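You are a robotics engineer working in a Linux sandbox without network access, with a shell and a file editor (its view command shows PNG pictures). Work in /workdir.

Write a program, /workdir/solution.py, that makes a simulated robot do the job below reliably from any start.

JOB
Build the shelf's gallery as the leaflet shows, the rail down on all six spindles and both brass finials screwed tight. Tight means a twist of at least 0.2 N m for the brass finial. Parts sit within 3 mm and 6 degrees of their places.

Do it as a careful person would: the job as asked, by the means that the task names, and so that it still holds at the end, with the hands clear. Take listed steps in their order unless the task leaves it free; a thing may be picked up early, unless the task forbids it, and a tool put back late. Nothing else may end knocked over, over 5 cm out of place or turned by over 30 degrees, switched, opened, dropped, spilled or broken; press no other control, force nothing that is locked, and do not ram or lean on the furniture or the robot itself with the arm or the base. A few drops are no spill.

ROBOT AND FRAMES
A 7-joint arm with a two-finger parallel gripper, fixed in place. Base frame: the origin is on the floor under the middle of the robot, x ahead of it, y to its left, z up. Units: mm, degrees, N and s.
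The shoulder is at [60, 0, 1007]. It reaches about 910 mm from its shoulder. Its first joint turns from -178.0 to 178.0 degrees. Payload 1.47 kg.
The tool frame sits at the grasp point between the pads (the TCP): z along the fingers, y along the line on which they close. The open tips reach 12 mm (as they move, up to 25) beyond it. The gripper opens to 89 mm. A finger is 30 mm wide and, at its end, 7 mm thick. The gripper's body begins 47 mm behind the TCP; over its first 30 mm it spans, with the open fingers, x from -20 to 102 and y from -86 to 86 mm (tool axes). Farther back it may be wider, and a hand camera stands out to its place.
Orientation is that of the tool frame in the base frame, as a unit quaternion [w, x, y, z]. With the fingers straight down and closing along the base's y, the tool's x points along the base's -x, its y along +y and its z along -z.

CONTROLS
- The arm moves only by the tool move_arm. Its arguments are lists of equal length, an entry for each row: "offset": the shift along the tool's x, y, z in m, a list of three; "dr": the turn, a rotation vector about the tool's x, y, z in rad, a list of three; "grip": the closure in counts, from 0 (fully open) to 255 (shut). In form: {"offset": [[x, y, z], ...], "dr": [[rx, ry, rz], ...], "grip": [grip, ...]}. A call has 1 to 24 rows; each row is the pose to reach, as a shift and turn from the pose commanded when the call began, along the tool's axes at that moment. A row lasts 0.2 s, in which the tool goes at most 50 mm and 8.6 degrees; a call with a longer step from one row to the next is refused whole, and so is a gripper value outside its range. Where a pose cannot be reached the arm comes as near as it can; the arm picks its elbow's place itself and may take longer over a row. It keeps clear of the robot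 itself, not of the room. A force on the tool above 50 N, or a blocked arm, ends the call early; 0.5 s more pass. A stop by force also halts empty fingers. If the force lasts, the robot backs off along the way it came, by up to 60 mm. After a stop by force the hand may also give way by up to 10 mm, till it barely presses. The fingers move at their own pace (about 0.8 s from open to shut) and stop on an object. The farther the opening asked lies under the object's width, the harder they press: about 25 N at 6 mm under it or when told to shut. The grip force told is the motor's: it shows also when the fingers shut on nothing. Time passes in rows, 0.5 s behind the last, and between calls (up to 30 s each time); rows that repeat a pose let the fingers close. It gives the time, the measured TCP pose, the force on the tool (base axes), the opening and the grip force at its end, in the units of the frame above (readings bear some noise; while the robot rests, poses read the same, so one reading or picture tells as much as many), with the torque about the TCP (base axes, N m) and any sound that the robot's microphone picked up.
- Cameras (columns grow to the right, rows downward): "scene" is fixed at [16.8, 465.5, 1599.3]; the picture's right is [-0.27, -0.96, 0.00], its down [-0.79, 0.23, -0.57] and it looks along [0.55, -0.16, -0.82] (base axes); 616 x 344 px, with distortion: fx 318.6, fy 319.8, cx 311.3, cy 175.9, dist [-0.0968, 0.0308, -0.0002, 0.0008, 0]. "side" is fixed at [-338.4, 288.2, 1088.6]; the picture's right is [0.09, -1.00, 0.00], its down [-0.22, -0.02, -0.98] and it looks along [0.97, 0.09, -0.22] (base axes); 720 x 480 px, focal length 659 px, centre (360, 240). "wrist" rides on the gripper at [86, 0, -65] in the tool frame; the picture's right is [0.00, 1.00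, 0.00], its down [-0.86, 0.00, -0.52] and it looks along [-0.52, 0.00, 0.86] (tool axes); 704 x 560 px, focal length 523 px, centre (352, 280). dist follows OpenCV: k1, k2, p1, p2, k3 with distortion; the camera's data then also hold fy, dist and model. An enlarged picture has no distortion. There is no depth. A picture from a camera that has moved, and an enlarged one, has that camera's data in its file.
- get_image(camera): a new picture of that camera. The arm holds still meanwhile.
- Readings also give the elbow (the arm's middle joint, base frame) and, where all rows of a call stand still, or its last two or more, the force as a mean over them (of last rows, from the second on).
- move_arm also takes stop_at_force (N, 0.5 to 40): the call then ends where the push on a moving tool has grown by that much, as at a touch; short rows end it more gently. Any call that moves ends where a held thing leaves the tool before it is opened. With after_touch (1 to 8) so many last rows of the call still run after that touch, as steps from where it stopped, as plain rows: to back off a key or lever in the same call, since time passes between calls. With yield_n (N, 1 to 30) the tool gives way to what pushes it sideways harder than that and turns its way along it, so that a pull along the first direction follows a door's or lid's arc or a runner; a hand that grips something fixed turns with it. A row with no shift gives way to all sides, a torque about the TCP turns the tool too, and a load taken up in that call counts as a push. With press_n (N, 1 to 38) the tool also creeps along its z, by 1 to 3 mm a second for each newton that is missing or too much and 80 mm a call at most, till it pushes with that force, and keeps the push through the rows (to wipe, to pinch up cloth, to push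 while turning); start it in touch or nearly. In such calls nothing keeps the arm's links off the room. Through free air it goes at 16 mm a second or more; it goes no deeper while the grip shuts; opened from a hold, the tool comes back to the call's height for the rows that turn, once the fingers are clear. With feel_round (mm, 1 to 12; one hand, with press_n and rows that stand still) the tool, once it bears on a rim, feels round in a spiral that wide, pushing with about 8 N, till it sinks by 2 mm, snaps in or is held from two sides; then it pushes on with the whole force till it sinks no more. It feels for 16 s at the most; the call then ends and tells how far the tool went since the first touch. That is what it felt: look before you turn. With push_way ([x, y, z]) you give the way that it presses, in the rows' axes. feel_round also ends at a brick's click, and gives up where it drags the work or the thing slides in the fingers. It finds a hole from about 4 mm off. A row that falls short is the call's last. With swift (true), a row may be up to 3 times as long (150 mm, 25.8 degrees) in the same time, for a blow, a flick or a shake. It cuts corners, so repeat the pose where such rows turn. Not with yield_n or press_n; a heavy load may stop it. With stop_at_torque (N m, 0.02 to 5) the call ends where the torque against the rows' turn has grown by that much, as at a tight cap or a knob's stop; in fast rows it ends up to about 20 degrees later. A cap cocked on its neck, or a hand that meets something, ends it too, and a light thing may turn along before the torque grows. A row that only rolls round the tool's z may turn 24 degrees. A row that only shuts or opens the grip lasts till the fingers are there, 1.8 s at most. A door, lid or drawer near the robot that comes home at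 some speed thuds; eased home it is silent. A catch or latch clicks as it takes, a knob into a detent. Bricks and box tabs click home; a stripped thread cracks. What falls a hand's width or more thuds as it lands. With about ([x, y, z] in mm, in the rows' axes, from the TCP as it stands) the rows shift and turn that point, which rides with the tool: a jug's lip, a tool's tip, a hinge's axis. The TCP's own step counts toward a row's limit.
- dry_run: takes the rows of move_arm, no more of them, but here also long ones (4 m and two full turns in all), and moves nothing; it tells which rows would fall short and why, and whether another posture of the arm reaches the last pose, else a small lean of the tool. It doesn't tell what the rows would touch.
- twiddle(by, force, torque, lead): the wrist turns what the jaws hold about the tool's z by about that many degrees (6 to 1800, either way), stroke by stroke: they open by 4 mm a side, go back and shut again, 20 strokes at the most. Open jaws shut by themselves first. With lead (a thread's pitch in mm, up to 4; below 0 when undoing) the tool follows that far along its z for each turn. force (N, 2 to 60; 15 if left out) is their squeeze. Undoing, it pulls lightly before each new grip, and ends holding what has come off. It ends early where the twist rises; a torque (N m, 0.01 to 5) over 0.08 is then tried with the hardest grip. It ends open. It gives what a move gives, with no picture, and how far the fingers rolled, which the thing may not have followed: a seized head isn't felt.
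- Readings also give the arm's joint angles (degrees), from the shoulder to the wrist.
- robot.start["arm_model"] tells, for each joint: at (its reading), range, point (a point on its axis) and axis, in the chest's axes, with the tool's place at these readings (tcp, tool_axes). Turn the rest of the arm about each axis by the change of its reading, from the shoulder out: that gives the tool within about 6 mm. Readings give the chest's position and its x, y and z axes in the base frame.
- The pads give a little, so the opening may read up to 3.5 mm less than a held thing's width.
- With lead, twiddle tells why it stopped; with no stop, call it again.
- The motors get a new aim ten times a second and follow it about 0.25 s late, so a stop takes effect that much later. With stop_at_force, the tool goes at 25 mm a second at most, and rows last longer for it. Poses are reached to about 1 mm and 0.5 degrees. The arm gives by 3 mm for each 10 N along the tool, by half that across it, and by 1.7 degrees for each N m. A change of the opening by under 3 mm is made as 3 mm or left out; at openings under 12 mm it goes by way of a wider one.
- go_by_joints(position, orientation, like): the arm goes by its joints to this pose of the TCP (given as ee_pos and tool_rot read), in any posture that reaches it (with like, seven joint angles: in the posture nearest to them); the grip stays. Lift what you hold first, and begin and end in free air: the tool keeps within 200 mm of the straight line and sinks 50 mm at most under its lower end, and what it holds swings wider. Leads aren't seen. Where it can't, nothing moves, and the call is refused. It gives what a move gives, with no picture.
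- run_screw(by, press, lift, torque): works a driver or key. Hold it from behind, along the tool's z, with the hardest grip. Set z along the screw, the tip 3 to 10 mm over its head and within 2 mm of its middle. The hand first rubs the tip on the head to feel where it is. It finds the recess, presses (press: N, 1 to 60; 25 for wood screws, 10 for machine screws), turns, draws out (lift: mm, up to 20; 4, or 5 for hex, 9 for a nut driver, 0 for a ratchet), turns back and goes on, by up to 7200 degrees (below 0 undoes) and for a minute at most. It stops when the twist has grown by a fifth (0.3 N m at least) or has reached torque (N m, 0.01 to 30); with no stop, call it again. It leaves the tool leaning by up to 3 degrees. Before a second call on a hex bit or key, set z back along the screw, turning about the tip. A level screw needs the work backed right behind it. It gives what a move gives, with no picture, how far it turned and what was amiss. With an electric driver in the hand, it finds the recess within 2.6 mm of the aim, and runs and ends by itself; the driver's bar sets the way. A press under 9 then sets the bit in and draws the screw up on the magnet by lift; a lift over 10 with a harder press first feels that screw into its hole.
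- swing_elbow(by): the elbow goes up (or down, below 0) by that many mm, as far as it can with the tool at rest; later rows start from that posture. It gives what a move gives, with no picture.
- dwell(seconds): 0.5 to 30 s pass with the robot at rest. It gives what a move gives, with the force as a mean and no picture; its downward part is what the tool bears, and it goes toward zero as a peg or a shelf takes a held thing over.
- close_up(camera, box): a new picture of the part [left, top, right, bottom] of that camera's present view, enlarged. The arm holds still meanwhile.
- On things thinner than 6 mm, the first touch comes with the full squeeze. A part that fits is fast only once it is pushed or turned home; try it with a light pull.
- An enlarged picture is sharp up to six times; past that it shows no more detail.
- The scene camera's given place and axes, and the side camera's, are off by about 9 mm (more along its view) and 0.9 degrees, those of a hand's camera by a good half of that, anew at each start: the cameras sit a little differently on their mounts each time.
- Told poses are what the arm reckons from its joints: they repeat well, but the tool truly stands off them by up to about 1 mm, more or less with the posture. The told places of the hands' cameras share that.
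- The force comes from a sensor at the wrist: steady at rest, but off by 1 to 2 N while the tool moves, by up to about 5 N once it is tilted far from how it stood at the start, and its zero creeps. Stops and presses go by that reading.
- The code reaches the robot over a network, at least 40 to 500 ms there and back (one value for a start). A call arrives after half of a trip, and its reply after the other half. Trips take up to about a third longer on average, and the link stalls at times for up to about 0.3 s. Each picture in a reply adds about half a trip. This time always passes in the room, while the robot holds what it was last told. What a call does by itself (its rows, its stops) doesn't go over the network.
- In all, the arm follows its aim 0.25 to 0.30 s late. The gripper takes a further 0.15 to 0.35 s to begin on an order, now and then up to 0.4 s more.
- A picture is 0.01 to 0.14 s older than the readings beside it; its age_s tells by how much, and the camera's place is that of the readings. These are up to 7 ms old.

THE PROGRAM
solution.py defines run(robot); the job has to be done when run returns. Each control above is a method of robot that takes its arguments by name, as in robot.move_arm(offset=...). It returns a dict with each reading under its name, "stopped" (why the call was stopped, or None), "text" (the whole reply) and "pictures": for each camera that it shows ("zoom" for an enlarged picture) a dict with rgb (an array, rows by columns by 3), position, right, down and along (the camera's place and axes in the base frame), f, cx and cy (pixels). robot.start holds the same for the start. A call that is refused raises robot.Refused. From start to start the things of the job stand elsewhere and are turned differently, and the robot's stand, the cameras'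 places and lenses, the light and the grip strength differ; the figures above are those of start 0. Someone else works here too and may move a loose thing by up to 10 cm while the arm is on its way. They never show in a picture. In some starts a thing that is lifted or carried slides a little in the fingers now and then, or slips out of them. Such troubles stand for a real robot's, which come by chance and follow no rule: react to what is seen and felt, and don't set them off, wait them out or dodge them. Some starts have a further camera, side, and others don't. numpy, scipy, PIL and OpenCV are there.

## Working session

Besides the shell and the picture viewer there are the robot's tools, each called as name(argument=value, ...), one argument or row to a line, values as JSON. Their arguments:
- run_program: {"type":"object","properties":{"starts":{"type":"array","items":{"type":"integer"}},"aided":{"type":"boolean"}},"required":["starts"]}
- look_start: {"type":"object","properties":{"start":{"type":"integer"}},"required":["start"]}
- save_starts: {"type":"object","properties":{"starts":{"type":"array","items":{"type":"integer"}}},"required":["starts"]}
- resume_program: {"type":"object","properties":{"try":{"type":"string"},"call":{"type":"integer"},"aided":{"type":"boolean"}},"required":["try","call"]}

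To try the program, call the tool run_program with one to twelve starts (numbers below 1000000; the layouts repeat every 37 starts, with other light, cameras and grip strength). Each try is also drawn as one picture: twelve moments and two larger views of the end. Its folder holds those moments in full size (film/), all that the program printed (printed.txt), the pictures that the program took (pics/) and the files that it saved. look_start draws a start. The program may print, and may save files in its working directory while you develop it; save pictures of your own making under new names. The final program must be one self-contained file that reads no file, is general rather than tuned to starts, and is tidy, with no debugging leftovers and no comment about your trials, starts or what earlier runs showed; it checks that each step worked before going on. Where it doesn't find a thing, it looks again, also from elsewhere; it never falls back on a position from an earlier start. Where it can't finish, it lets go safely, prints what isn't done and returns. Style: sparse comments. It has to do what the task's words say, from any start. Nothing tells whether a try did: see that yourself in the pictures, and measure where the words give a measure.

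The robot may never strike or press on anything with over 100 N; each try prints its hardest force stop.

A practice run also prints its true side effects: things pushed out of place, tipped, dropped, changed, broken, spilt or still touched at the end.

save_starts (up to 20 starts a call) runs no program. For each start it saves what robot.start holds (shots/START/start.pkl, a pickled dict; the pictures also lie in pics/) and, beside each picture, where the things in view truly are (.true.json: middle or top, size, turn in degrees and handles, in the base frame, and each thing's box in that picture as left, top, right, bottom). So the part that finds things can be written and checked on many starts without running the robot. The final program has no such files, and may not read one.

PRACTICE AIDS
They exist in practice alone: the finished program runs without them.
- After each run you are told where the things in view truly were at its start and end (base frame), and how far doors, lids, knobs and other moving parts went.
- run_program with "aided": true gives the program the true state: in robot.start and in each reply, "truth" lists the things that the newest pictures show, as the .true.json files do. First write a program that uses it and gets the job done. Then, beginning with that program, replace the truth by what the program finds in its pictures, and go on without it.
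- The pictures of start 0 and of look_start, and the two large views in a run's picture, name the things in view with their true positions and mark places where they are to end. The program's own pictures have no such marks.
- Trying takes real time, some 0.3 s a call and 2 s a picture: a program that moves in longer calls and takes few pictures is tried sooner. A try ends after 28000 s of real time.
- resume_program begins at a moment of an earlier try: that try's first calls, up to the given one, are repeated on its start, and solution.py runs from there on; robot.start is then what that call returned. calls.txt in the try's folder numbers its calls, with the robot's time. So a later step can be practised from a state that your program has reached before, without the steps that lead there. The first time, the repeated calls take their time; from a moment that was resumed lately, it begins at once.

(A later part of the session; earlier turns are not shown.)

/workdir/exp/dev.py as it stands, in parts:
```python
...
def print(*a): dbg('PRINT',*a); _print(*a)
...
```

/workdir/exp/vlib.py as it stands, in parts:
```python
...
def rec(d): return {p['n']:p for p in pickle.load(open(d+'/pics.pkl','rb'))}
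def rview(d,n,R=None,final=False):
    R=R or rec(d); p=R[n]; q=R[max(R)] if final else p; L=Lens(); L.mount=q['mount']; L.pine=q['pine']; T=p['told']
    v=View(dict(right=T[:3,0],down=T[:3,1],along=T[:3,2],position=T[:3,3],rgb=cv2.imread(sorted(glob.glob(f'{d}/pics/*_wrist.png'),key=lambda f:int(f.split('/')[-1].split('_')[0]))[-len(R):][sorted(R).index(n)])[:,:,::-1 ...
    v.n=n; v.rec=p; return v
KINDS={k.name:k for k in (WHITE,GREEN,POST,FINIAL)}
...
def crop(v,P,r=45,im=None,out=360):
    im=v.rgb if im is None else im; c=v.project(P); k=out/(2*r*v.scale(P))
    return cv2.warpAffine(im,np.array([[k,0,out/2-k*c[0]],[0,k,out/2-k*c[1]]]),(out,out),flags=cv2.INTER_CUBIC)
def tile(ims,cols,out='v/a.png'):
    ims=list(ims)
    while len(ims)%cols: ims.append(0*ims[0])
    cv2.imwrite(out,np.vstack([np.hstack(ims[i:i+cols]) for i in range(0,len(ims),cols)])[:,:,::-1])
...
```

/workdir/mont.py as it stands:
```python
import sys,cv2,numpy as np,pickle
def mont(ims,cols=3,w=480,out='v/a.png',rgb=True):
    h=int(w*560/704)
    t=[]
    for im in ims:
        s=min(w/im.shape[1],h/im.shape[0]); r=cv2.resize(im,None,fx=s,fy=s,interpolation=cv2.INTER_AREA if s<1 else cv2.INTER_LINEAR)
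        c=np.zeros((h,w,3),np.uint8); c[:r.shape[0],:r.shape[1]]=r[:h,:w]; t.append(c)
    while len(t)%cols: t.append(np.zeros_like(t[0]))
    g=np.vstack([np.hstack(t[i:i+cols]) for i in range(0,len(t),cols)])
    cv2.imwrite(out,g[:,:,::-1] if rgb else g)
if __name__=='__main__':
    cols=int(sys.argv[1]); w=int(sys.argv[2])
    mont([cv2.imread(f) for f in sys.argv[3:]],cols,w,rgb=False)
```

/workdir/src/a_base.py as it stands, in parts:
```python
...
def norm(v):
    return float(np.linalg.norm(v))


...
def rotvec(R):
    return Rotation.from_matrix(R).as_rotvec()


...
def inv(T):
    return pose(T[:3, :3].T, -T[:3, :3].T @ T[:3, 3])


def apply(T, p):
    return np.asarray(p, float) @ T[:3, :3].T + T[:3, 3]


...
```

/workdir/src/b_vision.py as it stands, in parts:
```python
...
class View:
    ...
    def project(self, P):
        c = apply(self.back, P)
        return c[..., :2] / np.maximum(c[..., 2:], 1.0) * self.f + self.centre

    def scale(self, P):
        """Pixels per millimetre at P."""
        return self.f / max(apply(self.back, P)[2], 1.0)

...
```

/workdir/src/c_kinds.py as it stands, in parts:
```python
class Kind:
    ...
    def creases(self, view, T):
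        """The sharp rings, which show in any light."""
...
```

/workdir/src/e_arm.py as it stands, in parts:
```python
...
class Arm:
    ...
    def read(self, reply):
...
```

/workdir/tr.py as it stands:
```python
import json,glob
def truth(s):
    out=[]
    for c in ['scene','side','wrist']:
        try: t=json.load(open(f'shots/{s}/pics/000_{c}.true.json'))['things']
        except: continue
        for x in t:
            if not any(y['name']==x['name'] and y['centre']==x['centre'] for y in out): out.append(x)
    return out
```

```bash
cd /workdir && cat exp/held.py; cat exp/dev.py; grep -n "def fit_held" -A48 src/f_find.py
```

```text
exec(open('exp/vlib.py').read())
out=[]
for d in sorted(glob.glob('runs/02[2-5]_*')):
    R=rec(d)
    for n,p in R.items():
        if p['hold'] is None or p['kind'] is None: continue
        K=KINDS[p['kind']]; v=rview(d,n,R); v=View(dict(right=p['told'][:3,0],down=p['told'][:3,1],along=p['told'][:3,2],position=p['told'][:3,3],rgb=v.rgb,f=p['f'],cx=p['centre'][0]+.5,cy=p['centre'][1]+.5),(lambda L:(setattr(L,'mount',p['mount']),setattr(L,'pine',p['pine']),L)[2])(Lens()),p['opening'])
        hold=p['hold']; C=(v.tool@hold)[:3,3]
        ts=[t for t in p['truth'] if K.name.split()[-1] in t['name'] and 'board' not in t['name'] and norm(np.array(t['centre'])-C)<20]
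        if not ts: continue
        def fitted(start, spreads):
            T, share = fit(lambda x: v.tool @ nudged(start, x), spreads, [v], K.creases, (0.9, 0.6, 0.4))
            return inv(v.tool) @ T, share, len(K.creases(v,T)[0][0])
        view,kind=v,K
        slopes = [cv2.Sobel(cv2.GaussianBlur(view.logs.mean(2), (0, 0), 0.9), cv2.CV_32F, *dd) for dd in ((1, 0), (0, 1))]
        slides = box(np.arange(-8, 8.1, 0.7), [0], np.arange(-16, 16.1, 0.7))
        rated = []
        for deg in np.arange(-40, 41, 2.5):
            start = nudged(hold, [0, 0, 0, 0, deg])
            points, (nu, nv) = [a.T for a in kind.creases(view, view.tool @ start)[0][:2]]
            uv = view.project(apply(view.tool @ start, points.T + slides[:, None]))
            du, dv = (sample(g, uv) for g in slopes)
            edge = np.clip(np.abs(du * nu + dv * nv) - 1.5 * np.abs(du * nv - dv * nu), 0, 0.15)
            score = np.mean(edge * view.inside(uv), 1)
            rated.append((score.max(), nudged(start, slides[score.argmax()]),deg))
        opts=[fitted(hold,(0.4, 0.5, 0.4, 0.5, 0.7))]+[fitted(s,(2, 0.5, 2, 0.7, 4)) for _,s,_ in rated]
        out.append(dict(d=d,n=n,kind=K.name,tool=v.tool,hold=hold,truth=ts[0],opts=opts,scores=[r[0] for r in rated]))
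pickle.dump(out,open('exp/held.pkl','wb')); print(len(out))


import pickle as _pk, functools as _ft, os as _os, time as _tm, traceback as _tb
np.set_printoptions(suppress=True,precision=2,linewidth=190)
_LOG=open('log.txt','w'); _print=print
def dbg(*a): _print(*a,file=_LOG,flush=True)
_PICS=[]; _N=[0]; _D=[0]; _TRUTH=[None]; _JOB=[None]
def _fmt(x):
    if isinstance(x,Part): return '%s@%s/%.0f'%(x.kind.name,np.round(x.centre,1),angle(x.axis,UP))
    if isinstance(x,Kind): return x.name
    if isinstance(x,Grasp): return 'G(psi%.0f lean%.0f x%.0f z%.0f open%s w%.0f)'%(math.degrees(math.atan2(x.hold[0,2],-x.hold[2,2])),angle(x.tool[:3,2],-UP),x.hold[0,3],x.hold[2,3],x.opening,x.width)
    if isinstance(x,np.ndarray): return 'T%s z%s'%(np.round(x[:3,3],1),np.round(x[:3,2],2)) if x.shape==(4,4) else (str(np.round(x,1)) if x.size<8 else 'arr')
    if isinstance(x,(float,np.floating)): return '%.2f'%x
    if isinstance(x,View): return 'v%d'%x.n
    if isinstance(x,(tuple,list)): return '('+' '.join(map(_fmt,x))+')' if len(x)<7 else 'list%d'%len(x)
    if isinstance(x,(int,str,bool,np.bool_,type(None))): return str(x)
    return '.'
def _trace(cls,name,after=None,quiet=False):
    f=getattr(cls,name) if cls else globals()[name]
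    def g(*a,**k):
        if not quiet: dbg('  '*_D[0]+'>',name,*[_fmt(x) for x in a[bool(cls):]])
        _D[0]+=1; t0=_tm.time()
        try: r=f(*a,**k)
        except Trouble as e: dbg('  '*_D[0]+'!',name,e); raise
        finally: _D[0]-=1
        if r is not None or after: dbg('  '*_D[0]+'<',name,_fmt(r),after(*a) if after else '','%.0fs'%(_tm.time()-t0) if _tm.time()-t0>3 else '')
        return r
    setattr(cls,name,g) if cls else globals().__setitem__(name,g)
class _Robot:
    def __init__(s,r): s.r=r; s.start=r.start; s.Refused=r.Refused
    def __getattr__(s,n):
        def f(**k):
            try: r=getattr(s.r,n)(**k)
            except s.r.Refused as e: dbg('  '*_D[0]+'REFUSED',n,e,np.array(k.get('like',0)),np.array(k.get('position',0)),_JOB[0].arm.q); raise
            _N[0]+=1
            if r.get('truth'): _TRUTH[0]=r['truth']
            if n not in('get_image','go_by_joints','close_up','dry_run') or r.get('stopped'):
                dbg('  '*_D[0]+'#%d'%_N[0],n,len(k.get('grip',[])) or '',{a:b for a,b in k.items() if a not in('offset','dr','grip','position','orientation','like')} or '','p',np.array(r['ee_pos']),'F',np.array(r['wrist_force']),'w',r['width'],(r.get('stopped') or '').replace('the force on the tool changed by as much as was asked; the commanded pose now lies on the row\'s line, as far along as the tool got','TOUCH'),
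                    *([l for l in r['text'].split('\n') if not l.startswith(('time','ee_pos','tool_rot','wrist_force','width','grasp_f','joint','elbow','chest'))] if n=='twiddle' or 'sound' in r['text'] or 'feel_round' in k or 'stop_at_torque' in k else []))
            return r
        return f
_oldlook=Arm.look
def _look(self,*a,**k):
    v=_oldlook(self,*a,**k); v.n=_N[0]; j=_JOB[0]
    _PICS.append(dict(n=v.n,told=v.told,f=v.f,centre=v.centre,opening=v.opening,mount=self.lens.mount,pine=self.lens.pine,q=self.q,hold=j and j.hand.hold,kind=j and j.hand.kind and j.hand.kind.name,width=j and j.hand.width,ready=j and j.rail_ready,tight=j and set(j.tight),shelf=j and j.scene.shelf,seated=j and set(j.scene.seated),truth=_TRUTH[0],
        parts=j and [(p.kind.name,p.pose) for p in j.scene.parts],rail=j and j.scene.rail,railed=j and j.scene.railed,capped=j and set(j.scene.capped),boards=j and [(c is RAIL_BOARD,T) for c,T in j.scene.boards],leaflet=j and j.scene.leaflet,top=j and j.scene.top,table=self.space.table))
    return v
Arm.look=_look
_oldfit=fit
def fit(place,spreads,views,contour,reaches):
    T,share=_oldfit(place,spreads,views,contour,reaches); _LAST[:]=[share,inv(place(np.zeros(len(spreads))))@T,[v.n for v in views][:3]]
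    return T,share
_LAST=[]
def _last(*a): return 'share %.2f d %s r %s %s'%(_LAST[0],_LAST[1][:3,3],np.degrees(rotvec(_LAST[1][:3,:3])),_LAST[2])
def _stock(sc,*a): return 'table %.1f rail %s boards %d leaflet %s parts %s'%(sc.space.table,_fmt(sc.rail),len(sc.boards),sc.leaflet is not None,' '.join(_fmt(p) for p in sc.parts))
def _mh(h,v):
    if not h.kind: return 'rail hold %s pitch %.1f'%(h.hold[:3,3],90-angle(h.hold[:3,0],UP))
    return 'share %.2f d %s r %.1f v%d'%(_FH[0],_FH[1][:3,3],np.degrees(rotvec(_FH[1][:3,:3]))[1],v.n)
_FH=[0,0]; _oldfh=fit_held
def fit_held(view,kind,hold):
    r=_oldfh(view,kind,hold); _FH[:]=[r[1],inv(hold)@r[0]]; return r
_oldroute=Arm.route
def _route(self,goal):
    r=_oldroute(self,goal)
    if self.load is not None and len(r)>1: dbg('  '*_D[0]+'route',[int(self.lowest(self.model.frames(q)[0,-1])-self.space.table) for q in [self.q]+r],'turn %.0f'%np.abs(goal-self.q).max())
    return r
Arm.route=_route
_oldlearn=RodSearch.learn
def _learn(self,rail,missed): dbg('  '*_D[0]+'rods',(apply(rail,SLOTS[::7])-SLOTS[::7]).ravel(),missed); _oldlearn(self,rail,missed)
RodSearch.learn=_learn
for _n in 'restage seat_next handle_rail mount_rail cap_next resume_screwing screw'.split(): _trace(Job,_n)
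for _n in 'set_down lay_rail put_away'.split(): _trace(Hand,_n)
for _n in 'land line_up'.split(): _trace(Hand,_n,None,True)
_trace(Hand,'measure_hold',_mh,True)
_oldclose=Hand.close_on
def _close(self,*a,**k): dbg('  '*_D[0]+'hover fit',_last()); return _oldclose(self,*a,**k)
Hand.close_on=_close
_trace(Scene,'take_stock',_stock,True); _trace(Scene,'track_shelf',_last,True); _trace(Scene,'inspect',_last,True); _trace(Scene,'inspect_rail',lambda s:_fmt(s.rail),True); _trace(Scene,'survey')
_trace(Scene,'audit',lambda s,v:'seated %s railed %s capped %s'%(sorted(s.seated),s.railed,s.capped),True)
_oldst=Scene.standing
def _st(self,views,kind,*a):
    r=_oldst(self,views,kind,*a)
    if len(views)<3 or kind is FINIAL and r is not None or r is None and _LAST[0]>0.35: dbg('  '*_D[0]+'standing',kind.name,_fmt(r),_last())
    return r
Scene.standing=_st
_trace(None,'fit_rail',None,True)
_trace(None,'calibrate',None,True); _trace(Planner,'grasp',None,True); _trace(Planner,'rail_grasp',None,True)
def print(*a): dbg('PRINT',*a); _print(*a)
Job.PATIENCE=6
def main(job): job.run()
def run(robot):
    t0=_tm.time(); c0=_tm.process_time()
    try: _JOB[0]=Job(_Robot(robot)); main(_JOB[0])
    except Exception: dbg(_tb.format_exc()[-700:]); print(_tb.format_exc().split('\n')[-2][-150:])
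    finally: _pk.dump(_PICS,open('pics.pkl','wb')); dbg('END calls',_N[0],'pics',len(_PICS),'real %.0f cpu %.0f'%(_tm.time()-t0,_tm.process_time()-c0))
50:def fit_held(view, kind, hold):
51-    """A part's pose in the fingers and the share of its edges that show; it may have slid or swung from hold."""
52-    def fitted(start, spreads):
53-        T, share = fit(lambda x: view.tool @ nudged(start, x), spreads, [view], kind.creases, (0.9, 0.6, 0.4))
54-        return inv(view.tool) @ T, share, (share - 0.5) * len(kind.creases(view, T)[0][0])
55-
56-    slopes = [cv2.Sobel(cv2.GaussianBlur(view.logs.mean(2), (0, 0), 0.9), cv2.CV_32F, *d) for d in ((1, 0), (0, 1))]
57-    slides = box(np.arange(-8, 8.1, 0.7), [0], np.arange(-16, 16.1, 0.7))
58-    rated = []
59-    for deg in np.arange(-40, 41, 2.5):
60-        start = nudged(hold, [0, 0, 0, 0, deg])
61-        points, (nu, nv) = [a.T for a in kind.creases(view, view.tool @ start)[0][:2]]
62-        uv = view.project(apply(view.tool @ start, points.T + slides[:, None]))
63-        du, dv = (sample(g, uv) for g in slopes)
64-        edge = np.clip(np.abs(du * nu + dv * nv) - 1.5 * np.abs(du * nv - dv * nu), 0, 0.15)
65-        score = np.mean(edge * view.inside(uv), 1)
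66-        rated.append((score.max(), nudged(start, slides[score.argmax()])))
67-    options = [fitted(start, (2, 0.5, 2, 0.7, 4)) for _, start in sorted(rated, key=lambda r: -r[0])[:8]]
68-    still, moved = fitted(hold, (0.4, 0.5, 0.4, 0.5, 0.7)), max(options, key=lambda o: o[2])
69-    return moved[:2] if moved[1] > still[1] + 0.06 and moved[2] > still[2] else still[:2]
70-
71-
72-def find_row(views, level, seated, railed):
73-    """Roughly where the shelf's row is, from its holes and rods and from what already stands on it."""
74-    plan = Plan(views, level)
75-    if railed:
76-        return plan.match(rail_pattern(plan, level + 66), level, range(0, 180, 1))
77-
78-    def widened(image_of, z):
79-        def image(view):
80-            scale = view.scale(view.on_level(view.centre, level))
81-            return cv2.dilate(image_of(view, scale), np.ones((int(12 * scale) | 1,) * 2, np.uint8))
82-        return plan.layer(image, level + z)
83-
84-    holes = widened(lambda view, scale: ramp(view.spots(scale), 0.4, 0.7), 0)
85-    layers = {tint: widened(lambda view, _: view.colour(tint), 40) for tint in ('brass', 'green', 'white')}
86-    terms = []
87-    for k, (x, _, _) in enumerate(SLOTS):
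88-        layer = layers[ROW[k].tint] if k in seated else layers['brass'] if ROW[k] is POST else holes
89-        terms.append((layer, 1 / 8, (x - 3, x + 3, -3, 3)))
90-        terms += [(layer, -1 / 16, (x + d - 3, x + d + 3, -3, 3)) for d in (-26, 26)]
91-    terms.append((layers['white'], -0.5 * (not seated), (-150, 150, -8, 8)))
92-    return plan.match(terms, level, np.arange(0, 360 if seated else 180, 1.5))
93-
94-
95-def hole_centres(view, row):
96-    """The slots whose holes show in a picture, with the holes' middles."""
97-    scale = view.scale(row[:3, 3])
98-    spots = view.spots(scale) * view.free
--
191:def fit_held_rail(view, hold):
192-    """The rail's pose in the fingers and the share of its edges that show; its ends are out of sight."""
193-    def fitted(start):
194-        T, share = fit(lambda x: view.tool @ nudged(start, x), (0.01, 0.5, 3, 0.3, 3, 0.5), [view], rail_contour, (3, 1.5, 0.8, 0.5))
195-        return inv(view.tool) @ T, share
196-    starts = [turned(shifted(hold, z * UP), turn([0, 1, 0], deg), hold[:3, 3]) for z in (0, 5) for deg in (0, 6, -6, 14, -14)]
197-    return max(map(fitted, starts), key=lambda r: r[1] - 0.002 * sum(gap(r[0], hold)))
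198-
199-
200-def find_table(plan, table):
201-    """The outline of as much of the table's top as the pictures show."""
202-    brown = cv2.blur(plan.layer(lambda view: view.colour('brown'), table), (7, 7)) > 0.45
203-    brown = cv2.morphologyEx(brown.astype(np.uint8), cv2.MORPH_OPEN, np.ones((7, 7), np.uint8))
204-    _, labels, stats, _ = cv2.connectedComponentsWithStats(brown)
205-    large = (stats[:, 4] * plan.CELL ** 2 > 20000)[labels] & (brown > 0)
206-    return cv2.boxPoints(cv2.minAreaRect(plan.grid[large][:, :2].astype(np.float32)))
207-
208-
209-def within(outline, P):
210-    """How far a point lies inside an outline."""
211-    return cv2.pointPolygonTest(outline, (float(P[0]), float(P[1])), True)
212-
213-
214-def find_leaflet(plan, table, shelf):
215-    def paper(view):
216-        size = int(14 * view.scale(view.on_level(view.centre, table))) | 1
217-        return cv2.morphologyEx(view.colour('white'), cv2.MORPH_CLOSE, np.ones((size, size), np.uint8))
218-    white = plan.layer(paper, table)
219-    terms = [(white, 0.6, (-205, 205, 3, 25)), (white, 0.4, (-205, 205, 25, 100)), (white, -1, (-210, 210, -25, -3)),
220-             (white, -0.1, (-240, -213, -10, 25)), (white, -0.1, (213, 240, -10, 25))]
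221-    T, score = plan.match(terms, table, bearing(shelf[:3, 3]) - 90 + np.arange(-70, 71, 1.5))
222-    return T if score > 0.6 else None
223-
224-
225-def find_boards(plan, table, taken, rail):
226-    """The boards that show, as corners and pose; taken is where none can lie, rail where one may be hidden."""
227-    level = table + BOARD_HEIGHT
228-    grey = plan.layer(lambda view: view.colour('grey') + 0.8 * view.colour('white'), level)
229-    boards = []
230-    for corners in (SPINDLE_BOARD, SPINDLE_BOARD, RAIL_BOARD):
231-        x, y, _ = corners.max(0)
232-        inner = np.where(rail, 0.6, grey * (1 - taken)).astype(np.float32)
233-        outer = np.where(rail | taken, 0.3, grey).astype(np.float32)
234-        T, score = plan.match([(inner, 1, (-x, x, -y, y))] + surround(outer, -1, x, y, 12), level, range(0, 180, 2))
235-        T, share = fit_block(plan.views, T, corners, 'grey', (5, 2.5, 1.5), (6, 6, 1, 3))
236-        if score > 0.1 and share > 0.25:
237-            boards.append((corners, T))
238-            taken = taken | plan.cover(T, corners)
239-    return boards
```

```bash
cd /workdir && grep -h REFUSED runs/02[5-9]*/log.txt runs/03*/log.txt | cut -c1-220 | head -40; cat src/h_plan.py
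```

```text
      REFUSED go_by_joints it found no way there; nothing moved [ 20.9   17.98   8.96 135.81 -30.78 -14.27 -73.  ] [512.81 342.98 855.13] [ 17.2 -26.4   6.2 141.  -23.6 -15.6   4.1]
    REFUSED go_by_joints it found no way there; nothing moved [-15.06 -40.02  45.64 151.58  34.16  58.37 148.  ] [333.81 182.33 916.04] [ 44.7   7.8   4.9 112.6  -0.8  59.3 -88.1]
    REFUSED go_by_joints it found no way there; nothing moved [-15.06 -40.02  45.64 151.58  34.16  58.37 148.  ] [333.81 182.33 916.04] [ 16.9 -15.8  23.3 132.   16.   58.8  30.5]
        REFUSED go_by_joints it found no way there; nothing moved [  40.77   47.29   40.36   92.45   20.1    78.32 -126.  ] [ 55.96 513.8  850.2 ] [ 67.2  28.7   0.5 102.1  35.5  46.1  84.4]
      REFUSED go_by_joints it found no way there; nothing moved [ 85.94 -15.73 -50.57 161.71 -53.06   0.81 115.  ] [317.65 303.55 858.99] [  33.2   -0.7   -2.   150.7 -101.2  -12.7  164.4]
    REFUSED go_by_joints it found no way there; nothing moved [-19.63 -51.71  39.71 155.68  36.22  68.65 125.  ] [315.29 129.77 931.97] [  38.6   13.     5.5  105.7   -1.4   61.3 -105.4]
    REFUSED go_by_joints it found no way there; nothing moved [-19.63 -51.71  39.71 155.68  36.22  68.65 125.  ] [315.29 129.77 931.97] [ 11.4 -19.1  21.  130.7  16.6  64.9  10.5]
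    REFUSED go_by_joints it found no way there; nothing moved [  66.71   45.55   -2.04   72.89   61.63   71.1  -112.  ] [175.2  684.87 915.67] [ 94.3  44.5  18.2  75.6 -69.6  80.7 117.9]
        REFUSED go_by_joints it found no way there; nothing moved [-1.25 35.26 -0.02 88.87 -0.58 75.95 -1.  ] [585.44 -13.89 829.98] [ -50.1   36.    40.8  118.3   21.4   78.4 -142.1]
    REFUSED go_by_joints it found no way there; nothing moved [ -7.61 -62.31  40.02 158.46  51.95  67.21 125.  ] [288.38 218.39 961.01] [43.2 27.2  1.  79.7  2.1 92.8  7.3]
    REFUSED go_by_joints it found no way there; nothing moved [ -7.61 -62.31  40.02 158.46  51.95  67.21 125.  ] [288.38 218.39 961.01] [ 17.8 -17.4  20.6 118.9  26.8  80.   66.6]
    REFUSED go_by_joints it found no way there; nothing moved [-25.66 -45.28  39.84 155.02  34.38  63.03 125.  ] [344.37  97.73 921.3 ] [ 39.   -3.8 -15.4 128.   -1.4  60.6  -0.1]
    REFUSED go_by_joints it found no way there; nothing moved [-25.66 -45.28  39.84 155.02  34.38  63.03 125.  ] [344.37  97.73 921.3 ] [  6.7 -24.4  12.3 141.4  16.4  61.9  62.7]
  REFUSED go_by_joints it found no way there; nothing moved [ 94.13 -16.83  21.98 121.78   9.55  49.14  -7.  ] [-179.76  434.   1089.14] [ 89.3 -15.5   8.5 121.8   3.5  48.8  -2.6]
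  REFUSED go_by_joints it found no way there; nothing moved [ 94.13 -16.83  21.98 121.78   9.55  49.14  -7.  ] [-179.76  434.   1089.14] [ 93.3 -15.9  13.8 121.6   5.6  49.2  -4.1]
  REFUSED go_by_joints it found no way there; nothing moved [ 90.41   7.63  33.08 105.33  -7.56  33.39   5.  ] [-276.09  539.4  1077.91] [ 97.5 -16.4  19.  121.7   7.9  49.2  -5.9]
  REFUSED go_by_joints it found no way there; nothing moved [ 93.95  -4.38  26.04 113.52   0.17  41.3   -0.45] [-225.51  490.33 1082.34] [ 97.5 -16.4  19.  121.7   7.9  49.2  -5.9]
  REFUSED go_by_joints it found no way there; nothing moved [ 94.56 -15.3   21.41 118.45   7.87  50.98  -5.  ] [-180.91  442.23 1102.06] [ 91.7 -14.2   6.2 118.6   1.8  50.6  -0.5]
  REFUSED go_by_joints it found no way there; nothing moved [ 94.56 -15.3   21.41 118.45   7.87  50.98  -5.  ] [-180.91  442.23 1102.06] [ 95.6 -14.5  11.7 118.5   3.9  50.9  -2.4]
  REFUSED go_by_joints it found no way there; nothing moved [ 91.45   8.29  31.91 102.19  -8.27  35.93   6.  ] [-274.27  546.93 1091.95] [108.2 -14.2   9.3 118.4   2.9  50.8  -1.6]
  REFUSED go_by_joints it found no way there; nothing moved [ 99.83  -2.95  20.6  110.29  -2.68  43.36   2.2 ] [-227.66  497.69 1094.3 ] [108.2 -14.2   9.3 118.4   2.9  50.8  -1.6]
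    REFUSED go_by_joints it found no way there; nothing moved [ 41.87   1.27   0.88 133.99 167.17   3.54  12.  ] [428.92 322.85 890.12] [ 26.5  13.4 -15.7 141.3  22.5 -16.7  -8.7]
    REFUSED go_by_joints it found no way there; nothing moved [ 34.19   7.33  -7.41 137.64  94.84  -6.58   1.65] [534.61 121.52 858.39] [ 26.5  13.4 -15.7 141.3  22.5 -16.7  -8.7]
    REFUSED go_by_joints it found no way there; nothing moved [ 41.87   1.27   0.88 133.99 167.17   3.54  12.  ] [428.92 322.85 890.12] [ -7.3   7.   33.9 144.   65.6 -11.2  28.3]
    REFUSED go_by_joints it found no way there; nothing moved [ 45.07   9.18  -3.49 136.41 171.63  13.91   7.  ] [428.92 322.85 828.42] [-31.2  48.7  91.6 148.6  55.3 -52.1 104. ]
    REFUSED go_by_joints it found no way there; nothing moved [  6.93  28.94  44.06 142.51 113.47 -19.09  55.5 ] [309.1  210.07 703.18] [-31.2  48.7  91.6 148.6  55.3 -52.1 104. ]
    REFUSED go_by_joints it found no way there; nothing moved [-27.84  22.14  40.78 138.36 -83.21 -39.12  25.  ] [439.27 316.66 928.67] [  5.2  37.3  -1.2  70.8   2.6 101.3   3.2]


HOVER = 55
# Where a part's middle lies on the pads (across them, and back from the tips), and the cost of that.
PADS = [(0, 9, 0), (0, 6, 8), (6, 7, 6), (-6, 7, 6), (9, 5, 16), (-9, 5, 16), (11, 3.5, 30), (-11, 3.5, 30)]
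PITCHES = [0] + [sign * deg for deg in (12, 22, 30, 36, 42, 48, 54, 60, 66, 76, 90, 105, 120, 143, 165) for sign in (1, -1)]
SLIGHT_PITCHES = [deg for deg in PITCHES if abs(deg) < 70]
HEADINGS = [turn(UP, deg) for deg in range(0, 360, 15)]


def cheapest(options, rest, slack=8):
    """The best of (cost, option) pairs, where rest(option) gives the rest of the cost and a result."""
    best, least = None, math.inf
    for cost, option in sorted(options, key=lambda o: o[0]):
        if cost + slack >= least:
            break
        more, result = rest(option)
        if cost + more < least:
            best, least = result, cost + more
    return least, best


def way_up(tool):
    """The steepest direction in the plane of the pads."""
    return unit(UP - (UP @ tool[:3, 1]) * tool[:3, 1])


def holding(kind, pitch, x=0, depth=9):
    """The pose in the tool of a turned part whose head leans toward the camera by pitch."""
    axis = turn([0, 1, 0], -pitch) @ -UP
    return pose(frame(axis, np.array([0.0, 1, 0])), [x, 0, tip_reach(2 * kind.radius) - depth])


def openings(width):
    return [min(width + spare, Arm.FULL) for spare in (14, 9, 6)]


def resting(kind, tilt, spot):
    return pose(turn([0, 1, 0], tilt), spot + kind.resting_height(abs(tilt)) * UP)


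class Grasp:
    """The tool's pose on a thing, the opening to come with, the thing's pose in the tool and its width there."""

    def __init__(self, tool, opening, hold, width):
        self.tool, self.opening, self.hold, self.width = tool, opening, hold, width


class Planner:
    """Chooses how to take things and set them down so that the hand stays clear and within reach."""

    def __init__(self, scene):
        self.scene, self.arm, self.space = scene, scene.arm, scene.space
        self.failed = []

    def mistrust(self, tool):
        """The cost of grasps like those that have failed."""
        return sum(35 * (norm(T[:3, 3] - tool[:3, 3]) < 35 and abs(T[:3, 1] @ tool[:3, 1]) > 0.9) for T in self.failed)

    def passage(self, tool, openings, skip=(), rise=HOVER):
        """The cost of coming down to a pose, and the best of the openings for it."""
        poses = [shifted(tool, d * way_up(tool)) for d in np.linspace(0, rise, int(rise / 14) + 1)]
        clear, best = 0.8, None
        for opening in openings:
            least = math.inf
            for T in poses:
                least = min(least, self.space.hand_clearance(T, opening, skip))
                if least < clear:
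                    break
            else:
                clear, best = least + 0.3, opening
            if least < -6 or clear > 4:
                break
        q = best and self.arm.posture(tool)[0]
        if q is None or self.space.arm_clearance(self.arm.model.frames(q)[0]) < 0:
            return math.inf, None
        return 10 * max(0, 3 - clear) + max(0, 7 - clear) + self.arm.reachable([poses[-1], tool]), best

    def lean_cost(self, tool):
        """A first guess at how awkward a pose is; endless if it is plainly impossible."""
        lean = angle(tool[:3, 2], -UP)
        wrist = norm(apply(tool, [0, 0, -247]) - self.arm.model.shoulder)
        if lean > 80 or wrist > 700:
            return math.inf
        swing = angle(flat(tool[:3, 0]), flat(tool[:3, 3] - self.arm.model.shoulder))
        return 0.3 * lean + 0.05 * swing + 0.3 * max(0, wrist - 630) + 0.6 * abs(90 - angle(tool[:3, 1], UP))

    def setting(self, hold, targets, width, skip=(), rise=HOVER, free=True):
        """The cost and the best pose for a held thing; targets are (cost, pose), and may be free to turn about the vertical."""
        options = []
        for cost, target in targets:
            if self.arm.lowest(target @ inv(hold), width + 7) > self.space.table:
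                outward = unit(flat(target[:3, 3] - self.arm.model.shoulder))
                for R in HEADINGS if free else HEADINGS[:1]:
                    T = turned(target, R, target[:3, 3])
                    # A lying part is easiest to stand up with its head toward the robot.
                    awry = 30 * free * (T[:3, 2] @ outward + norm(T[:2, 2]))
                    options.append((cost + awry + self.lean_cost(T @ inv(hold)), T))
        return cheapest([o for o in options if o[0] < math.inf],
                        lambda T: (self.passage(T @ inv(hold), [width + 7], skip, rise)[0], T))

    def grasp(self, part, targets, pitches, rise=HOVER, skews=(0,), pads=PADS):
        """The cost and the best grasp of a turned part for bringing it to one of the targets."""
        kind, standing = part.kind, abs(part.axis[2]) > 0.94
        # With its head toward the camera, a part's lean in the fingers is hard to measure.
        holds = [(cost + 0.35 * min(abs(pitch), 66) + 10 * (30 < pitch < 66), holding(kind, pitch, x, depth))
                 for pitch in pitches for x, depth, cost in pads]
        leans = range(0, 180, 15) if standing else (0, 8, -8, 16, -16, 24, -24)
        options = []
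        for axis in [part.axis] if standing or not kind.reversible else [part.axis, -part.axis]:
            level = frame(axis, across(axis) if standing else np.cross(UP, axis))
            for roll, skew in [(deg + half, skew) for skew in skews for deg in ((0,) if skew else leans) for half in (0, 180)]:
                T = pose(level @ turn(UP, roll), part.centre)
                askew = turned(T, turn(UP, skew), part.centre)
                for i, (cost, hold) in enumerate(holds):
                    tool = askew @ inv(hold)
                    if tool[2, 2] < -0.3:
                        options.append((cost + 40 * bool(skew) + self.lean_cost(tool) + self.mistrust(tool), (tool, T, (i, skew))))
        settings = {}

        def rest(option):
            tool, T, key = option
            width = np.ptp(kind.whole[0]) + 1 if key[1] else 2 * kind.radius
            if settings.get(key) == math.inf or self.arm.lowest(tool, 2 * kind.radius) < self.space.table + 0.8:
                return math.inf, None
            cost, opening = self.passage(tool, openings(width))
            if cost < math.inf and key not in settings:
                settings[key] = self.setting(inv(tool) @ T, targets, width, [part], rise)[0]
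            return cost + settings.get(key, 0), Grasp(tool, opening, inv(tool) @ T, width)

        return cheapest([o for o in options if o[0] < math.inf], rest, 20)

    def rail_grasp(self, targets, least_depth):
        """The cost and the best grasp of the rail, from above, for bringing it to one of the targets."""
        rail, options = self.scene.rail, []
        for roll in range(0, 360, 90):
            _, y, z = (RAIL @ turn([1, 0, 0], roll).T).max(0)
            for x, depth, half in box((0, 25, -25, 55, -55), [d for d in (14, 11, 8, 6, 4.5) if d >= least_depth], (0, 180)):
                hold = pose(turn([0, 1, 0], 180) @ turn(UP, half) @ turn([1, 0, 0], roll), [x, 0, tip_reach(2 * y) - depth + z])
                tool = rail @ inv(hold)
                if tool[2, 2] < -0.55:
                    options.append((300 / depth + 0.5 * abs(x) + self.lean_cost(tool) + self.mistrust(tool), (hold, 2 * y)))

        def rest(option):
            hold, width = option
            cost, opening = self.passage(rail @ inv(hold), openings(width))
            if cost < math.inf:
                cost += self.setting(hold, targets, width, ['rail'], free=False)[0]
            return cost, Grasp(rail @ inv(hold), opening, hold, width)

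        return cheapest([o for o in options if o[0] < math.inf], rest)

    def either_end(self, targets, rail):
        """The rail's targets both ways round, with the cost of turning it that far."""
        return [(cost + 0.2 * angle(T[:3, 0], rail[:3, 0]), T) for cost, target in targets for T in (target, slid(target, [0, 0, 0, 180]))]

    def beds(self, rail):
        """Where to set down a rail that lies badly; the further it then falls toward right side up, the lower the cost.

        Leaning by 42 degrees it falls flat. From upside down it is first tipped onto its side,
        lying across the shelf's edge so that the lower finger has room.
        """
        scene = self.scene
        levels = [(0, shifted(T, BARS[0][:, 2].max() * UP)) for corners, T in scene.boards if corners is RAIL_BOARD]
        levels.append((25, slid(scene.shelf, [0, 55, 0, 0])))
        options = [(cost + more, T, roll) for cost, T in levels
                   for more, roll in ((0, 0), (60, 42), (60, -42), (90, 50), (90, -50), (500, 90), (500, -90), (600, 180))]
        for x, y, deg in box((0, 80, -80), (SHELF[:, 1].min() + 22, SHELF[:, 1].max() - 22), (90, 70, 110, 50, 130)):
            options += [(150 + 15 * (roll - 120), slid(scene.shelf, [x, y, 0, deg]), sign * roll) for roll in (120, 123) for sign in (1, -1)]
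        targets = []
        for cost, level, roll in options:
            if abs(roll) < angle(rail[:3, 2], UP) + 20:
                R = turn([1, 0, 0], roll)
                T = pose(R, -(RAIL @ R.T)[:, 2].min() * UP)
                room = apply(T, box_edges(RAIL, 8)) * [1.02, 2.2, 1] + 3 * UP
                if self.space.load_clearance(apply(level, room), ['rail']) > 2:
                    targets.append((cost, level @ T))
        return self.either_end(targets, rail)

    def spots(self, near, skip=(), count=5):
        """Free places on the table and the shelf where a small part may be set down, each with a cost."""
        scene, shoulder = self.scene, flat(self.arm.model.shoulder)
        middle = bearing(scene.shelf[:3, 3] - shoulder)
        places = [shoulder + r * heading(middle + d) + self.space.table * UP for r in range(420, 661, 30) for d in range(-54, 55, 3)]
        places = [P for P in places if within(scene.top, P) > 50] + list(apply(scene.shelf, box(range(-160, 161, 40), [60], [0])))
        rated = []
        for P in places:
            solids = self.space.near(P, 130, skip)
            low = min([s.distance(P[None] + 5 * UP)[0] for s in solids if s.points[:, 2].max() > P[2] + 2], default=130)
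            high = min([s.distance(P[None] + 40 * UP)[0] for s in solids if s.points[:, 2].max() > P[2] + 30], default=130)
            if low > 28:
                reach = 0.1 * abs(norm(flat(P) - shoulder) - 520) + 0.03 * norm(P - near)
                rated.append((0.3 * max(0, 110 - high) + 0.4 * max(0, 55 - low) + reach, P))
        chosen = []
        for cost, P in sorted(rated, key=lambda r: r[0]):
            if len(chosen) < count and all(norm(P - Q) > 70 for _, Q in chosen):
                chosen.append((cost, P))
        return chosen


class RodSearch:
    """How likely it is that the rail fits the rods at each shift and turn from where the pictures put it."""
    CATCH = 1.4

    def __init__(self):
        spans = np.arange(-7, 7.1, 0.5), np.arange(-5, 5.1, 0.5), [0], np.arange(-1, 1.01, 0.1)
        self.moves = np.stack(np.meshgrid(*spans, indexing='ij'), -1).reshape(len(spans[0]), len(spans[1]), -1, 4)
        self.ends = self.moves[..., None, :2] + np.radians(self.moves[..., None, 3:]) * SLOTS[::7, 1::-1]
        self.odds = (1 + np.sum((self.moves / [3, 3, 1, 0.5]) ** 2, -1)) ** -3

    def guess(self):
        return self.moves.reshape(-1, 4)[np.argmax(gaussian_filter(self.odds, 1.4, mode='constant'))]

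    def learn(self, rail, missed):
        off = np.linalg.norm(self.ends - (apply(rail, SLOTS[::7]) - SLOTS[::7])[:, :2], axis=-1)
        passing = 0.05 + 0.9 * ramp(-off, -self.CATCH - 0.5, -self.CATCH + 0.5)
        self.odds = self.odds * np.where(missed, 1 - passing, passing).prod(-1)
```

```bash
cd /workdir && cat exp/vlib.py && cat > exp/t1.py <<'E'
exec(open('exp/vlib.py').read())
Q=[]
for d in sorted(glob.glob('runs/02[5-9]_*')):
    R=rec(d)
    for n,p in R.items():
        Q.append(p['q'])
        if abs(p['q'][4])>90 or p['q'][5]<0 or p['q'][3]>150: print(d,n,p['kind'],np.round(p['q']))
Q=np.array(Q); print(np.percentile(Q,[0,1,50,99,100],axis=0).round())
d='runs/029_start50'; R=rec(d)
for n,p in R.items():
    if p['hold'] is None or p['kind'] is None: continue
    v=rview(d,n,R); K=KINDS[p['kind']]
    C=(v.tool@p['hold'])[:3,3]
    ts=[t for t in p['truth'] if K.name.split()[-1] in t['name'] and 'board' not in t['name'] and norm(np.array(t['centre'])-C)<25]
    print(n,p['kind'],'hold',p['hold'][:3,3].round(1),[ (apply(inv(v.tool),t['centre']).round(1)) for t in ts])
E
python3 exp/t1.py
```

```text
import glob,pickle,sys,time
for f in sorted(glob.glob('/workdir/src/[a-y]_*.py')): exec(compile(open(f).read(),f,'exec'))
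sys.path.insert(0,'/workdir')
from mont import mont
np.set_printoptions(suppress=True,precision=2,linewidth=170)
def draw(view,T,cont,im=None):
    im=view.rgb.copy() if im is None else im
    for pts,nr,_ in cont:
        for u,n in zip(view.project(apply(T,pts)),nr):
            cv2.line(im,tuple((u*16).astype(int)),tuple(((u+3*n)*16).astype(int)),(255,0,255),1,cv2.LINE_AA,4)
    return im
def mkview(p,lens):
    T=p['told']
    v=View(dict(right=T[:3,0],down=T[:3,1],along=T[:3,2],position=T[:3,3],rgb=cv2.imdecode(p['jpg'],1),f=p['f'],cx=p['centre'][0]+.5,cy=p['centre'][1]+.5),lens,p['opening'])
    v.tag=p['tag']; return v
def load(d,tag=None,lens=None): return [mkview(p,lens or Lens()) for p in pickle.load(open(d+'/pics.pkl','rb')) if tag is None or p['tag'].startswith(tag)]
def ba_lens(s):
    M,S=pickle.load(open('/workdir/exp/ba.pkl','rb'))[s]; L=Lens(); L.mount=M
    P=apply(S,box(range(-160,161,20),(20,50,80),[0]))
    L.pine=np.median(np.vstack([lookup(v.logs,v.project(P[v.sees(P)])) for v in load(SETS[s],'holes',L)]),0); return L,S
from tr import truth
SETS={s:f'/workdir/runs/010_start{s}' for s in (1,4,16,20,26,35,7,23,36,19)}; SETS.update({s:f'/workdir/runs/009_start{s}' for s in (12,29)})
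def true_row(s):
    b=[x for x in truth(s) if 'pine' in x['name']][0]
    S=pose(turn(UP,b['yaw']),b['centre'][:2]+[762]); return S@pose(np.eye(3),[0,-35,0])
def rec(d): return {p['n']:p for p in pickle.load(open(d+'/pics.pkl','rb'))}
def rview(d,n,R=None,final=False):
    R=R or rec(d); p=R[n]; q=R[max(R)] if final else p; L=Lens(); L.mount=q['mount']; L.pine=q['pine']; T=p['told']
    v=View(dict(right=T[:3,0],down=T[:3,1],along=T[:3,2],position=T[:3,3],rgb=cv2.imread(sorted(glob.glob(f'{d}/pics/*_wrist.png'),key=lambda f:int(f.split('/')[-1].split('_')[0]))[-len(R):][sorted(R).index(n)])[:,:,::-1].copy(),f=p['f'],cx=p['centre'][0]+.5,cy=p['centre'][1]+.5),L,p['opening'])
    v.n=n; v.rec=p; return v
KINDS={k.name:k for k in (WHITE,GREEN,POST,FINIAL)}
class FakeRobot:
    def __init__(s,n): s.start=pickle.load(open(f'/workdir/shots/{n}/start.pkl','rb'))
def rscene(d,n):
    p=rec(d)[n]; arm=Arm(FakeRobot(0),Space(p['table'])); sc=Scene(arm); arm.lens.mount=p['mount']; arm.lens.pine=p['pine']; arm.q=p['q']; arm.aim=arm.pose=p['told']@inv(CAMERA); arm.opening=p['opening']
    sc.shelf,sc.seated,sc.rail,sc.railed,sc.capped,sc.leaflet,sc.top=(p[k] for k in 'shelf seated rail railed capped leaflet top'.split())
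    sc.parts=[Part(KINDS[k],T) for k,T in p['parts']]; sc.boards=[(RAIL_BOARD if r else SPINDLE_BOARD,T) for r,T in p['boards']]; sc.furnish(); return sc
def crop(v,P,r=45,im=None,out=360):
    im=v.rgb if im is None else im; c=v.project(P); k=out/(2*r*v.scale(P))
    return cv2.warpAffine(im,np.array([[k,0,out/2-k*c[0]],[0,k,out/2-k*c[1]]]),(out,out),flags=cv2.INTER_CUBIC)
def tile(ims,cols,out='v/a.png'):
    ims=list(ims)
    while len(ims)%cols: ims.append(0*ims[0])
    cv2.imwrite(out,np.vstack([np.hstack(ims[i:i+cols]) for i in range(0,len(ims),cols)])[:,:,::-1])
def grey3(a): return (np.dstack([a]*3)*255).astype(np.uint8)
runs/025_start12 33 None [  93.  -51.  -39.  160.  -36.   63. -132.]
runs/025_start12 53 None [ 29.  22.   0. 136. -29. -20. -74.]
runs/025_start12 86 None [ 52.  -3.   3. 144.  62.  -1. -60.]
runs/025_start12 296 None [ 53.  -3.   2. 143.  66.  -0. -66.]
runs/025_start12 341 None [-10. -40.  44. 151.  34.  60. 128.]
runs/025_start12 383 None [ 0. 53.  4. 84. -1. -2. -3.]
runs/025_start16 27 None [ 46. -19.   1. 159.  15.   5. -16.]
runs/025_start16 39 None [-11. -38.  42. 152.  31.  56. 151.]
runs/025_start16 238 None [-10. -32.  37. 151.  27.  56. 125.]
runs/025_start23 274 None [ 42.  -7. -12. 165. -62. -13. 124.]
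runs/025_start23 357 None [ -2.  16.   3. 136.   0.  -1.  -2.]
runs/025_start23 426 None [ 80.  16.   9. 137.   4.  -3.  -8.]
runs/025_start24 246 None [  1. -29.  41. 153.  43.  37. 129.]
runs/025_start29 27 None [ 39. -22.  -2. 160.  32.   9. -39.]
runs/025_start29 33 None [  87.  -49.  -38.  161.  -35.   61. -141.]
runs/025_start29 368 None [  93.  -37.  -36.  151.  -38.   46. -139.]
runs/025_start29 401 None [  92.  -34.  -32.  150.  -36.   46. -133.]
runs/025_start30 27 None [ 52. -13.  -0. 154.   6.   4.  -6.]
runs/025_start30 237 None [-10. -33.  40. 150.  28.  55. 142.]
runs/025_start30 333 None [-10. -33.  40. 151.  28.  54. 141.]
runs/025_start30 515 None [ -9. -32.  39. 150.  27.  54. 136.]
runs/025_start30 743 None [ 70.  13.  19. 144.   2.  -9. -10.]
runs/025_start7 39 None [-15. -49.  36. 156.  33.  67. 128.]
runs/025_start7 235 None [ -4. -42.  25. 156.  23.  61. 125.]
runs/025_start7 245 None [ 47. -14.   5. 155.   2.  39.  97.]
runs/025_start7 476 None [ 81.  16.  12. 138.   5.  -7.   4.]
runs/029_start39 27 None [ 47. -23.   2. 162. -17.   6.  20.]
runs/029_start39 194 None [ 4. 54.  6. 81.  1. -9. -6.]
runs/029_start40 29 None [ 27. -36.   2. 168.  38.  18. -51.]
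runs/029_start40 35 None [  92.  -55.  -39.  160.  -36.   68. -136.]
runs/029_start40 243 None [  84.  -47.  -29.  160.  -27.   63. -126.]
runs/029_start40 247 None [ 23. -14.   2. 156.   1.  37.  72.]
runs/029_start40 266 None [  4. -55.  32. 160.  43.  58. 132.]
runs/029_start42 29 None [ 41. -19.   0. 159.  16.   5. -18.]
runs/029_start42 81 None [-11. -39.  27. 156.  23.  58. 134.]
runs/029_start43 29 None [ 47. -20.  -0. 159.  24.   6. -27.]
runs/029_start43 35 None [  90.  -41.  -39.  152.  -32.   62. -128.]
runs/029_start43 228 None [  90.  -41.  -39.  152.  -31.   62. -127.]
runs/029_start43 333 None [-15.  12.  11. 145.  -3.  -6.  -2.]
runs/029_start45 200 None [ 0. 64.  7. 66.  0. -6. -7.]
runs/029_start45 328 None [ 27.  10.   2. 151.  28. -18. -15.]
runs/029_start45 466 None [ 64.  12.  11. 142.   5.  -3.  -9.]
runs/029_start46 29 None [ 28. -35.  -2. 167.  38.  19. -56.]
runs/029_start46 232 None [ 28. -18.  -1. 159.   0.  38.  71.]
runs/029_start47 27 None [ 50. -20.   0. 160.  15.   5. -17.]
runs/029_start47 33 None [  82.  -43.  -22.  161.  -22.   58. -126.]
runs/029_start47 43 None [ 81. -13.   1. 162. -63.  21.  11.]
runs/029_start47 320 None [ 77.  13.   1. 146. -27. -15.  16.]
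runs/029_start47 365 None [-51.  14.  39. 150. -52. -16.  15.]
runs/029_start48 391 None [ 32.  13.  -3. 145.  37. -12. -24.]
runs/029_start50 27 None [ 47. -17.   1. 157. -24.   6.  28.]
runs/029_start50 228 None [ 13.  21.  -1. 140.  24. -24. -11.]
runs/029_start50 268 None [ 23.  67. -22.  65.   1.  -2.  24.]
runs/029_start50 325 green spindle [-27.  44.  40. 143. -60. -36. -15.]
runs/029_start50 332 None [-34.  38.  46. 143. -68. -33.  -4.]
runs/029_start50 640 None [ 84.   9.   1. 150.  30. -12. -20.]
runs/029_start51 270 None [  2.  45.  -1. 102.  -0. -16.   1.]
runs/029_start52 27 None [ 31. -17.   0. 153.  47.  15. -62.]
runs/029_start52 33 None [ -2. -44.  40. 152.  33.  63. 134.]
runs/029_start52 252 None [ -3. -44.  40. 151.  45.  53. 134.]
runs/029_start52 256 None [  1. -43.  40. 153.  32.  62. 142.]
[[ -51.  -55.  -39.   33.  -72.  -36. -168.]
 [ -30.  -41.  -34.   43.  -61.    5. -139.]
 [  42.   12.    1.  112.    0.   52.   -0.]
 [  93.   59.   40.  152.   63.   95.  135.]
 [ 108.   76.   63.  168.   71.  111.  168.]]
55 white spindle hold [-0.1  0.  16.5] [array([-2.6,  0.2, 17.2])]
79 white spindle hold [ 0.1  0.1 16.2] [array([-2.4,  0.3, 17.7])]
101 green spindle hold [ 0.2 -0.2 16.5] [array([-0.2,  0.3, 18.4])]
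124 white spindle hold [ 0.1 -0.1 17. ] [array([-0.8,  0.1, 18.4])]
146 white spindle hold [ 0.2 -0.1 16. ] [array([-1. , -0.7, 17.3])]
170 green spindle hold [-0.   0.3 16.3] [array([-2.5, -0.3, 16.4])]
172 green spindle hold [-4.8 -0.4 18.9] [array([-2.7, -0.2, 15.5])]
178 green spindle hold [-4.7 -0.5 18.8] [array([-2.1, -0.2, 16.1])]
184 green spindle hold [-4.6 -0.5 18.7] [array([-1.5,  0.1, 15.9])]
190 green spindle hold [-4.6 -0.6 18.7] [array([-2.7,  0. , 16.3])]
325 green spindle hold [11.  -0.3 22. ] [array([ 9.4, -0.2, 22.7])]
381 post hold [-0.7  0.6 16.4] [array([-4.9,  0.3, 18.6])]
383 post hold [ 1.4 -0.3 11.8] [array([-5.5,  1. , 15.7])]
385 post hold [-5.3 -0.6 15.9] [array([-5.5,  0.1, 15.9])]
391 post hold [-5.2 -0.6 15.9] [array([-5.2,  0. , 15.4])]
412 post hold [-0.5 -0.5 16.2] [array([-2. ,  0.6, 18.4])]
414 post hold [-4.2 -0.6 20.7] [array([-1.3, -0.2, 18.2])]
420 post hold [-4.  -0.6 20.5] [array([-1.8,  0.4, 17.9])]
426 post hold [-3.9 -0.6 20.4] [array([-1.4,  0.2, 18.4])]
432 post hold [-3.8 -0.6 20.4] [array([-1.3,  0.1, 18.1])]
476 post hold [-0.2  0.2 16. ] [array([-1.7, -0.3, 17.5])]
579 finial hold [-5.8 -0.1 18. ] [array([-5.6, -0.4, 22.6])]
597 finial hold [ 0.3  0.  16.6] [array([-2.1,  0.1, 20.1])]
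628 finial hold [11.3 -0.2 21.8] [array([11.5, -0.1, 22.5])]
648 finial hold [-5.6  0.2 18.3] [array([-4.3, -0.2, 21.6])]
667 finial hold [-0.3  0.4 16.4] [array([-1. , -0.2, 20.1])]
```

```bash
cd /workdir && cat > exp/t1.py <<'E'
exec(open('exp/vlib.py').read())
d='runs/029_start50'; R=rec(d)
ims=[]
for n,m in ((170,172),(412,414),(381,383)):
    p=R[n]; v=rview(d,n,R); K=KINDS[p['kind']]
    P=(v.tool@p['hold'])[:3,3]
    ims.append(crop(v,P,38,out=480))
    for hold in (p['hold'],R[m]['hold']):
        T=v.tool@hold
        im=crop(v,P,38,out=480); c=v.project(P); k=480/(2*38*v.scale(P))
        for u in v.project(apply(T,K.creases(v,T)[0][0])):
            q=(u-c)*k+240; cv2.circle(im,(int(round(q[0])),int(round(q[1]))),1,(255,0,255),-1)
        ims.append(im)
tile(ims,3)
print(R[170]['mount'], np.degrees(rotvec(R[170]['mount'][:3,:3])))
E
python3 exp/t1.py; grep -n calibrate runs/029_*/log.txt | cut -c1-200
```

```text
[[ 1.   -0.   -0.01 -0.07]
 [ 0.    1.   -0.01 -2.72]
 [ 0.01  0.01  1.   -0.4 ]
 [ 0.    0.    0.    1.  ]] [ 0.45 -0.34  0.02]
runs/029_start39/log.txt:1:< calibrate (T[ 5.8 -4.8  0.6] z[-0. -0.  1.] T[379.3 373.7 761.3] z[0. 0. 1.] 0.23)  
runs/029_start40/log.txt:1:< calibrate (T[ 0.7  2.9 -3.6] z[ 0. -0.  1.] T[427.9 224.7 762.4] z[0. 0. 1.] 0.35)  
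runs/029_start41/log.txt:1:< calibrate (T[-1.  -1.5  2.3] z[-0. -0.  1.] T[524.5 326.9 762.3] z[0. 0. 1.] 0.50)  
runs/029_start42/log.txt:1:< calibrate (T[-2.3  6.4 10.5] z[ 0.   -0.01  1.  ] T[446.3 320.  761. ] z[0. 0. 1.] 0.29)  
runs/029_start43/log.txt:1:< calibrate (T[-1.8 -3.9 -5.5] z[0. 0. 1.] T[415.3 356.5 761.8] z[0. 0. 1.] 0.13)  
runs/029_start45/log.txt:1:< calibrate (T[-4.9 -2.9 -5.9] z[ 0.01 -0.    1.  ] T[491.8 430.8 761. ] z[0. 0. 1.] 0.23)  
runs/029_start46/log.txt:1:< calibrate (T[4.7 0.5 4.4] z[-0.01  0.01  1.  ] T[432.1 215.1 761.9] z[0. 0. 1.] 0.21)  
runs/029_start47/log.txt:1:< calibrate (T[-2.5 -2.   0.2] z[-0.   -0.01  1.  ] T[389.2 381.9 762.8] z[0. 0. 1.] 0.70)  
runs/029_start48/log.txt:1:< calibrate (T[ 2.9 -2.7  7.1] z[0.01 0.01 1.  ] T[498.6 422.  761.3] z[0. 0. 1.] 0.71)  
runs/029_start50/log.txt:1:< calibrate (T[-0.1 -2.7 -0.4] z[-0.01 -0.01  1.  ] T[390.3 396.6 762.7] z[0. 0. 1.] 0.89)  
runs/029_start51/log.txt:1:< calibrate (T[-0.   3.6  1.1] z[0.01 0.02 1.  ] T[537.6 336.4 761.6] z[0. 0. 1.] 0.16)  
runs/029_start52/log.txt:1:< calibrate (T[-3.9 -1.6  6.9] z[0.01 0.01 1.  ] T[479.7 276.8 762. ] z[0. 0. 1.] 0.42)  
```

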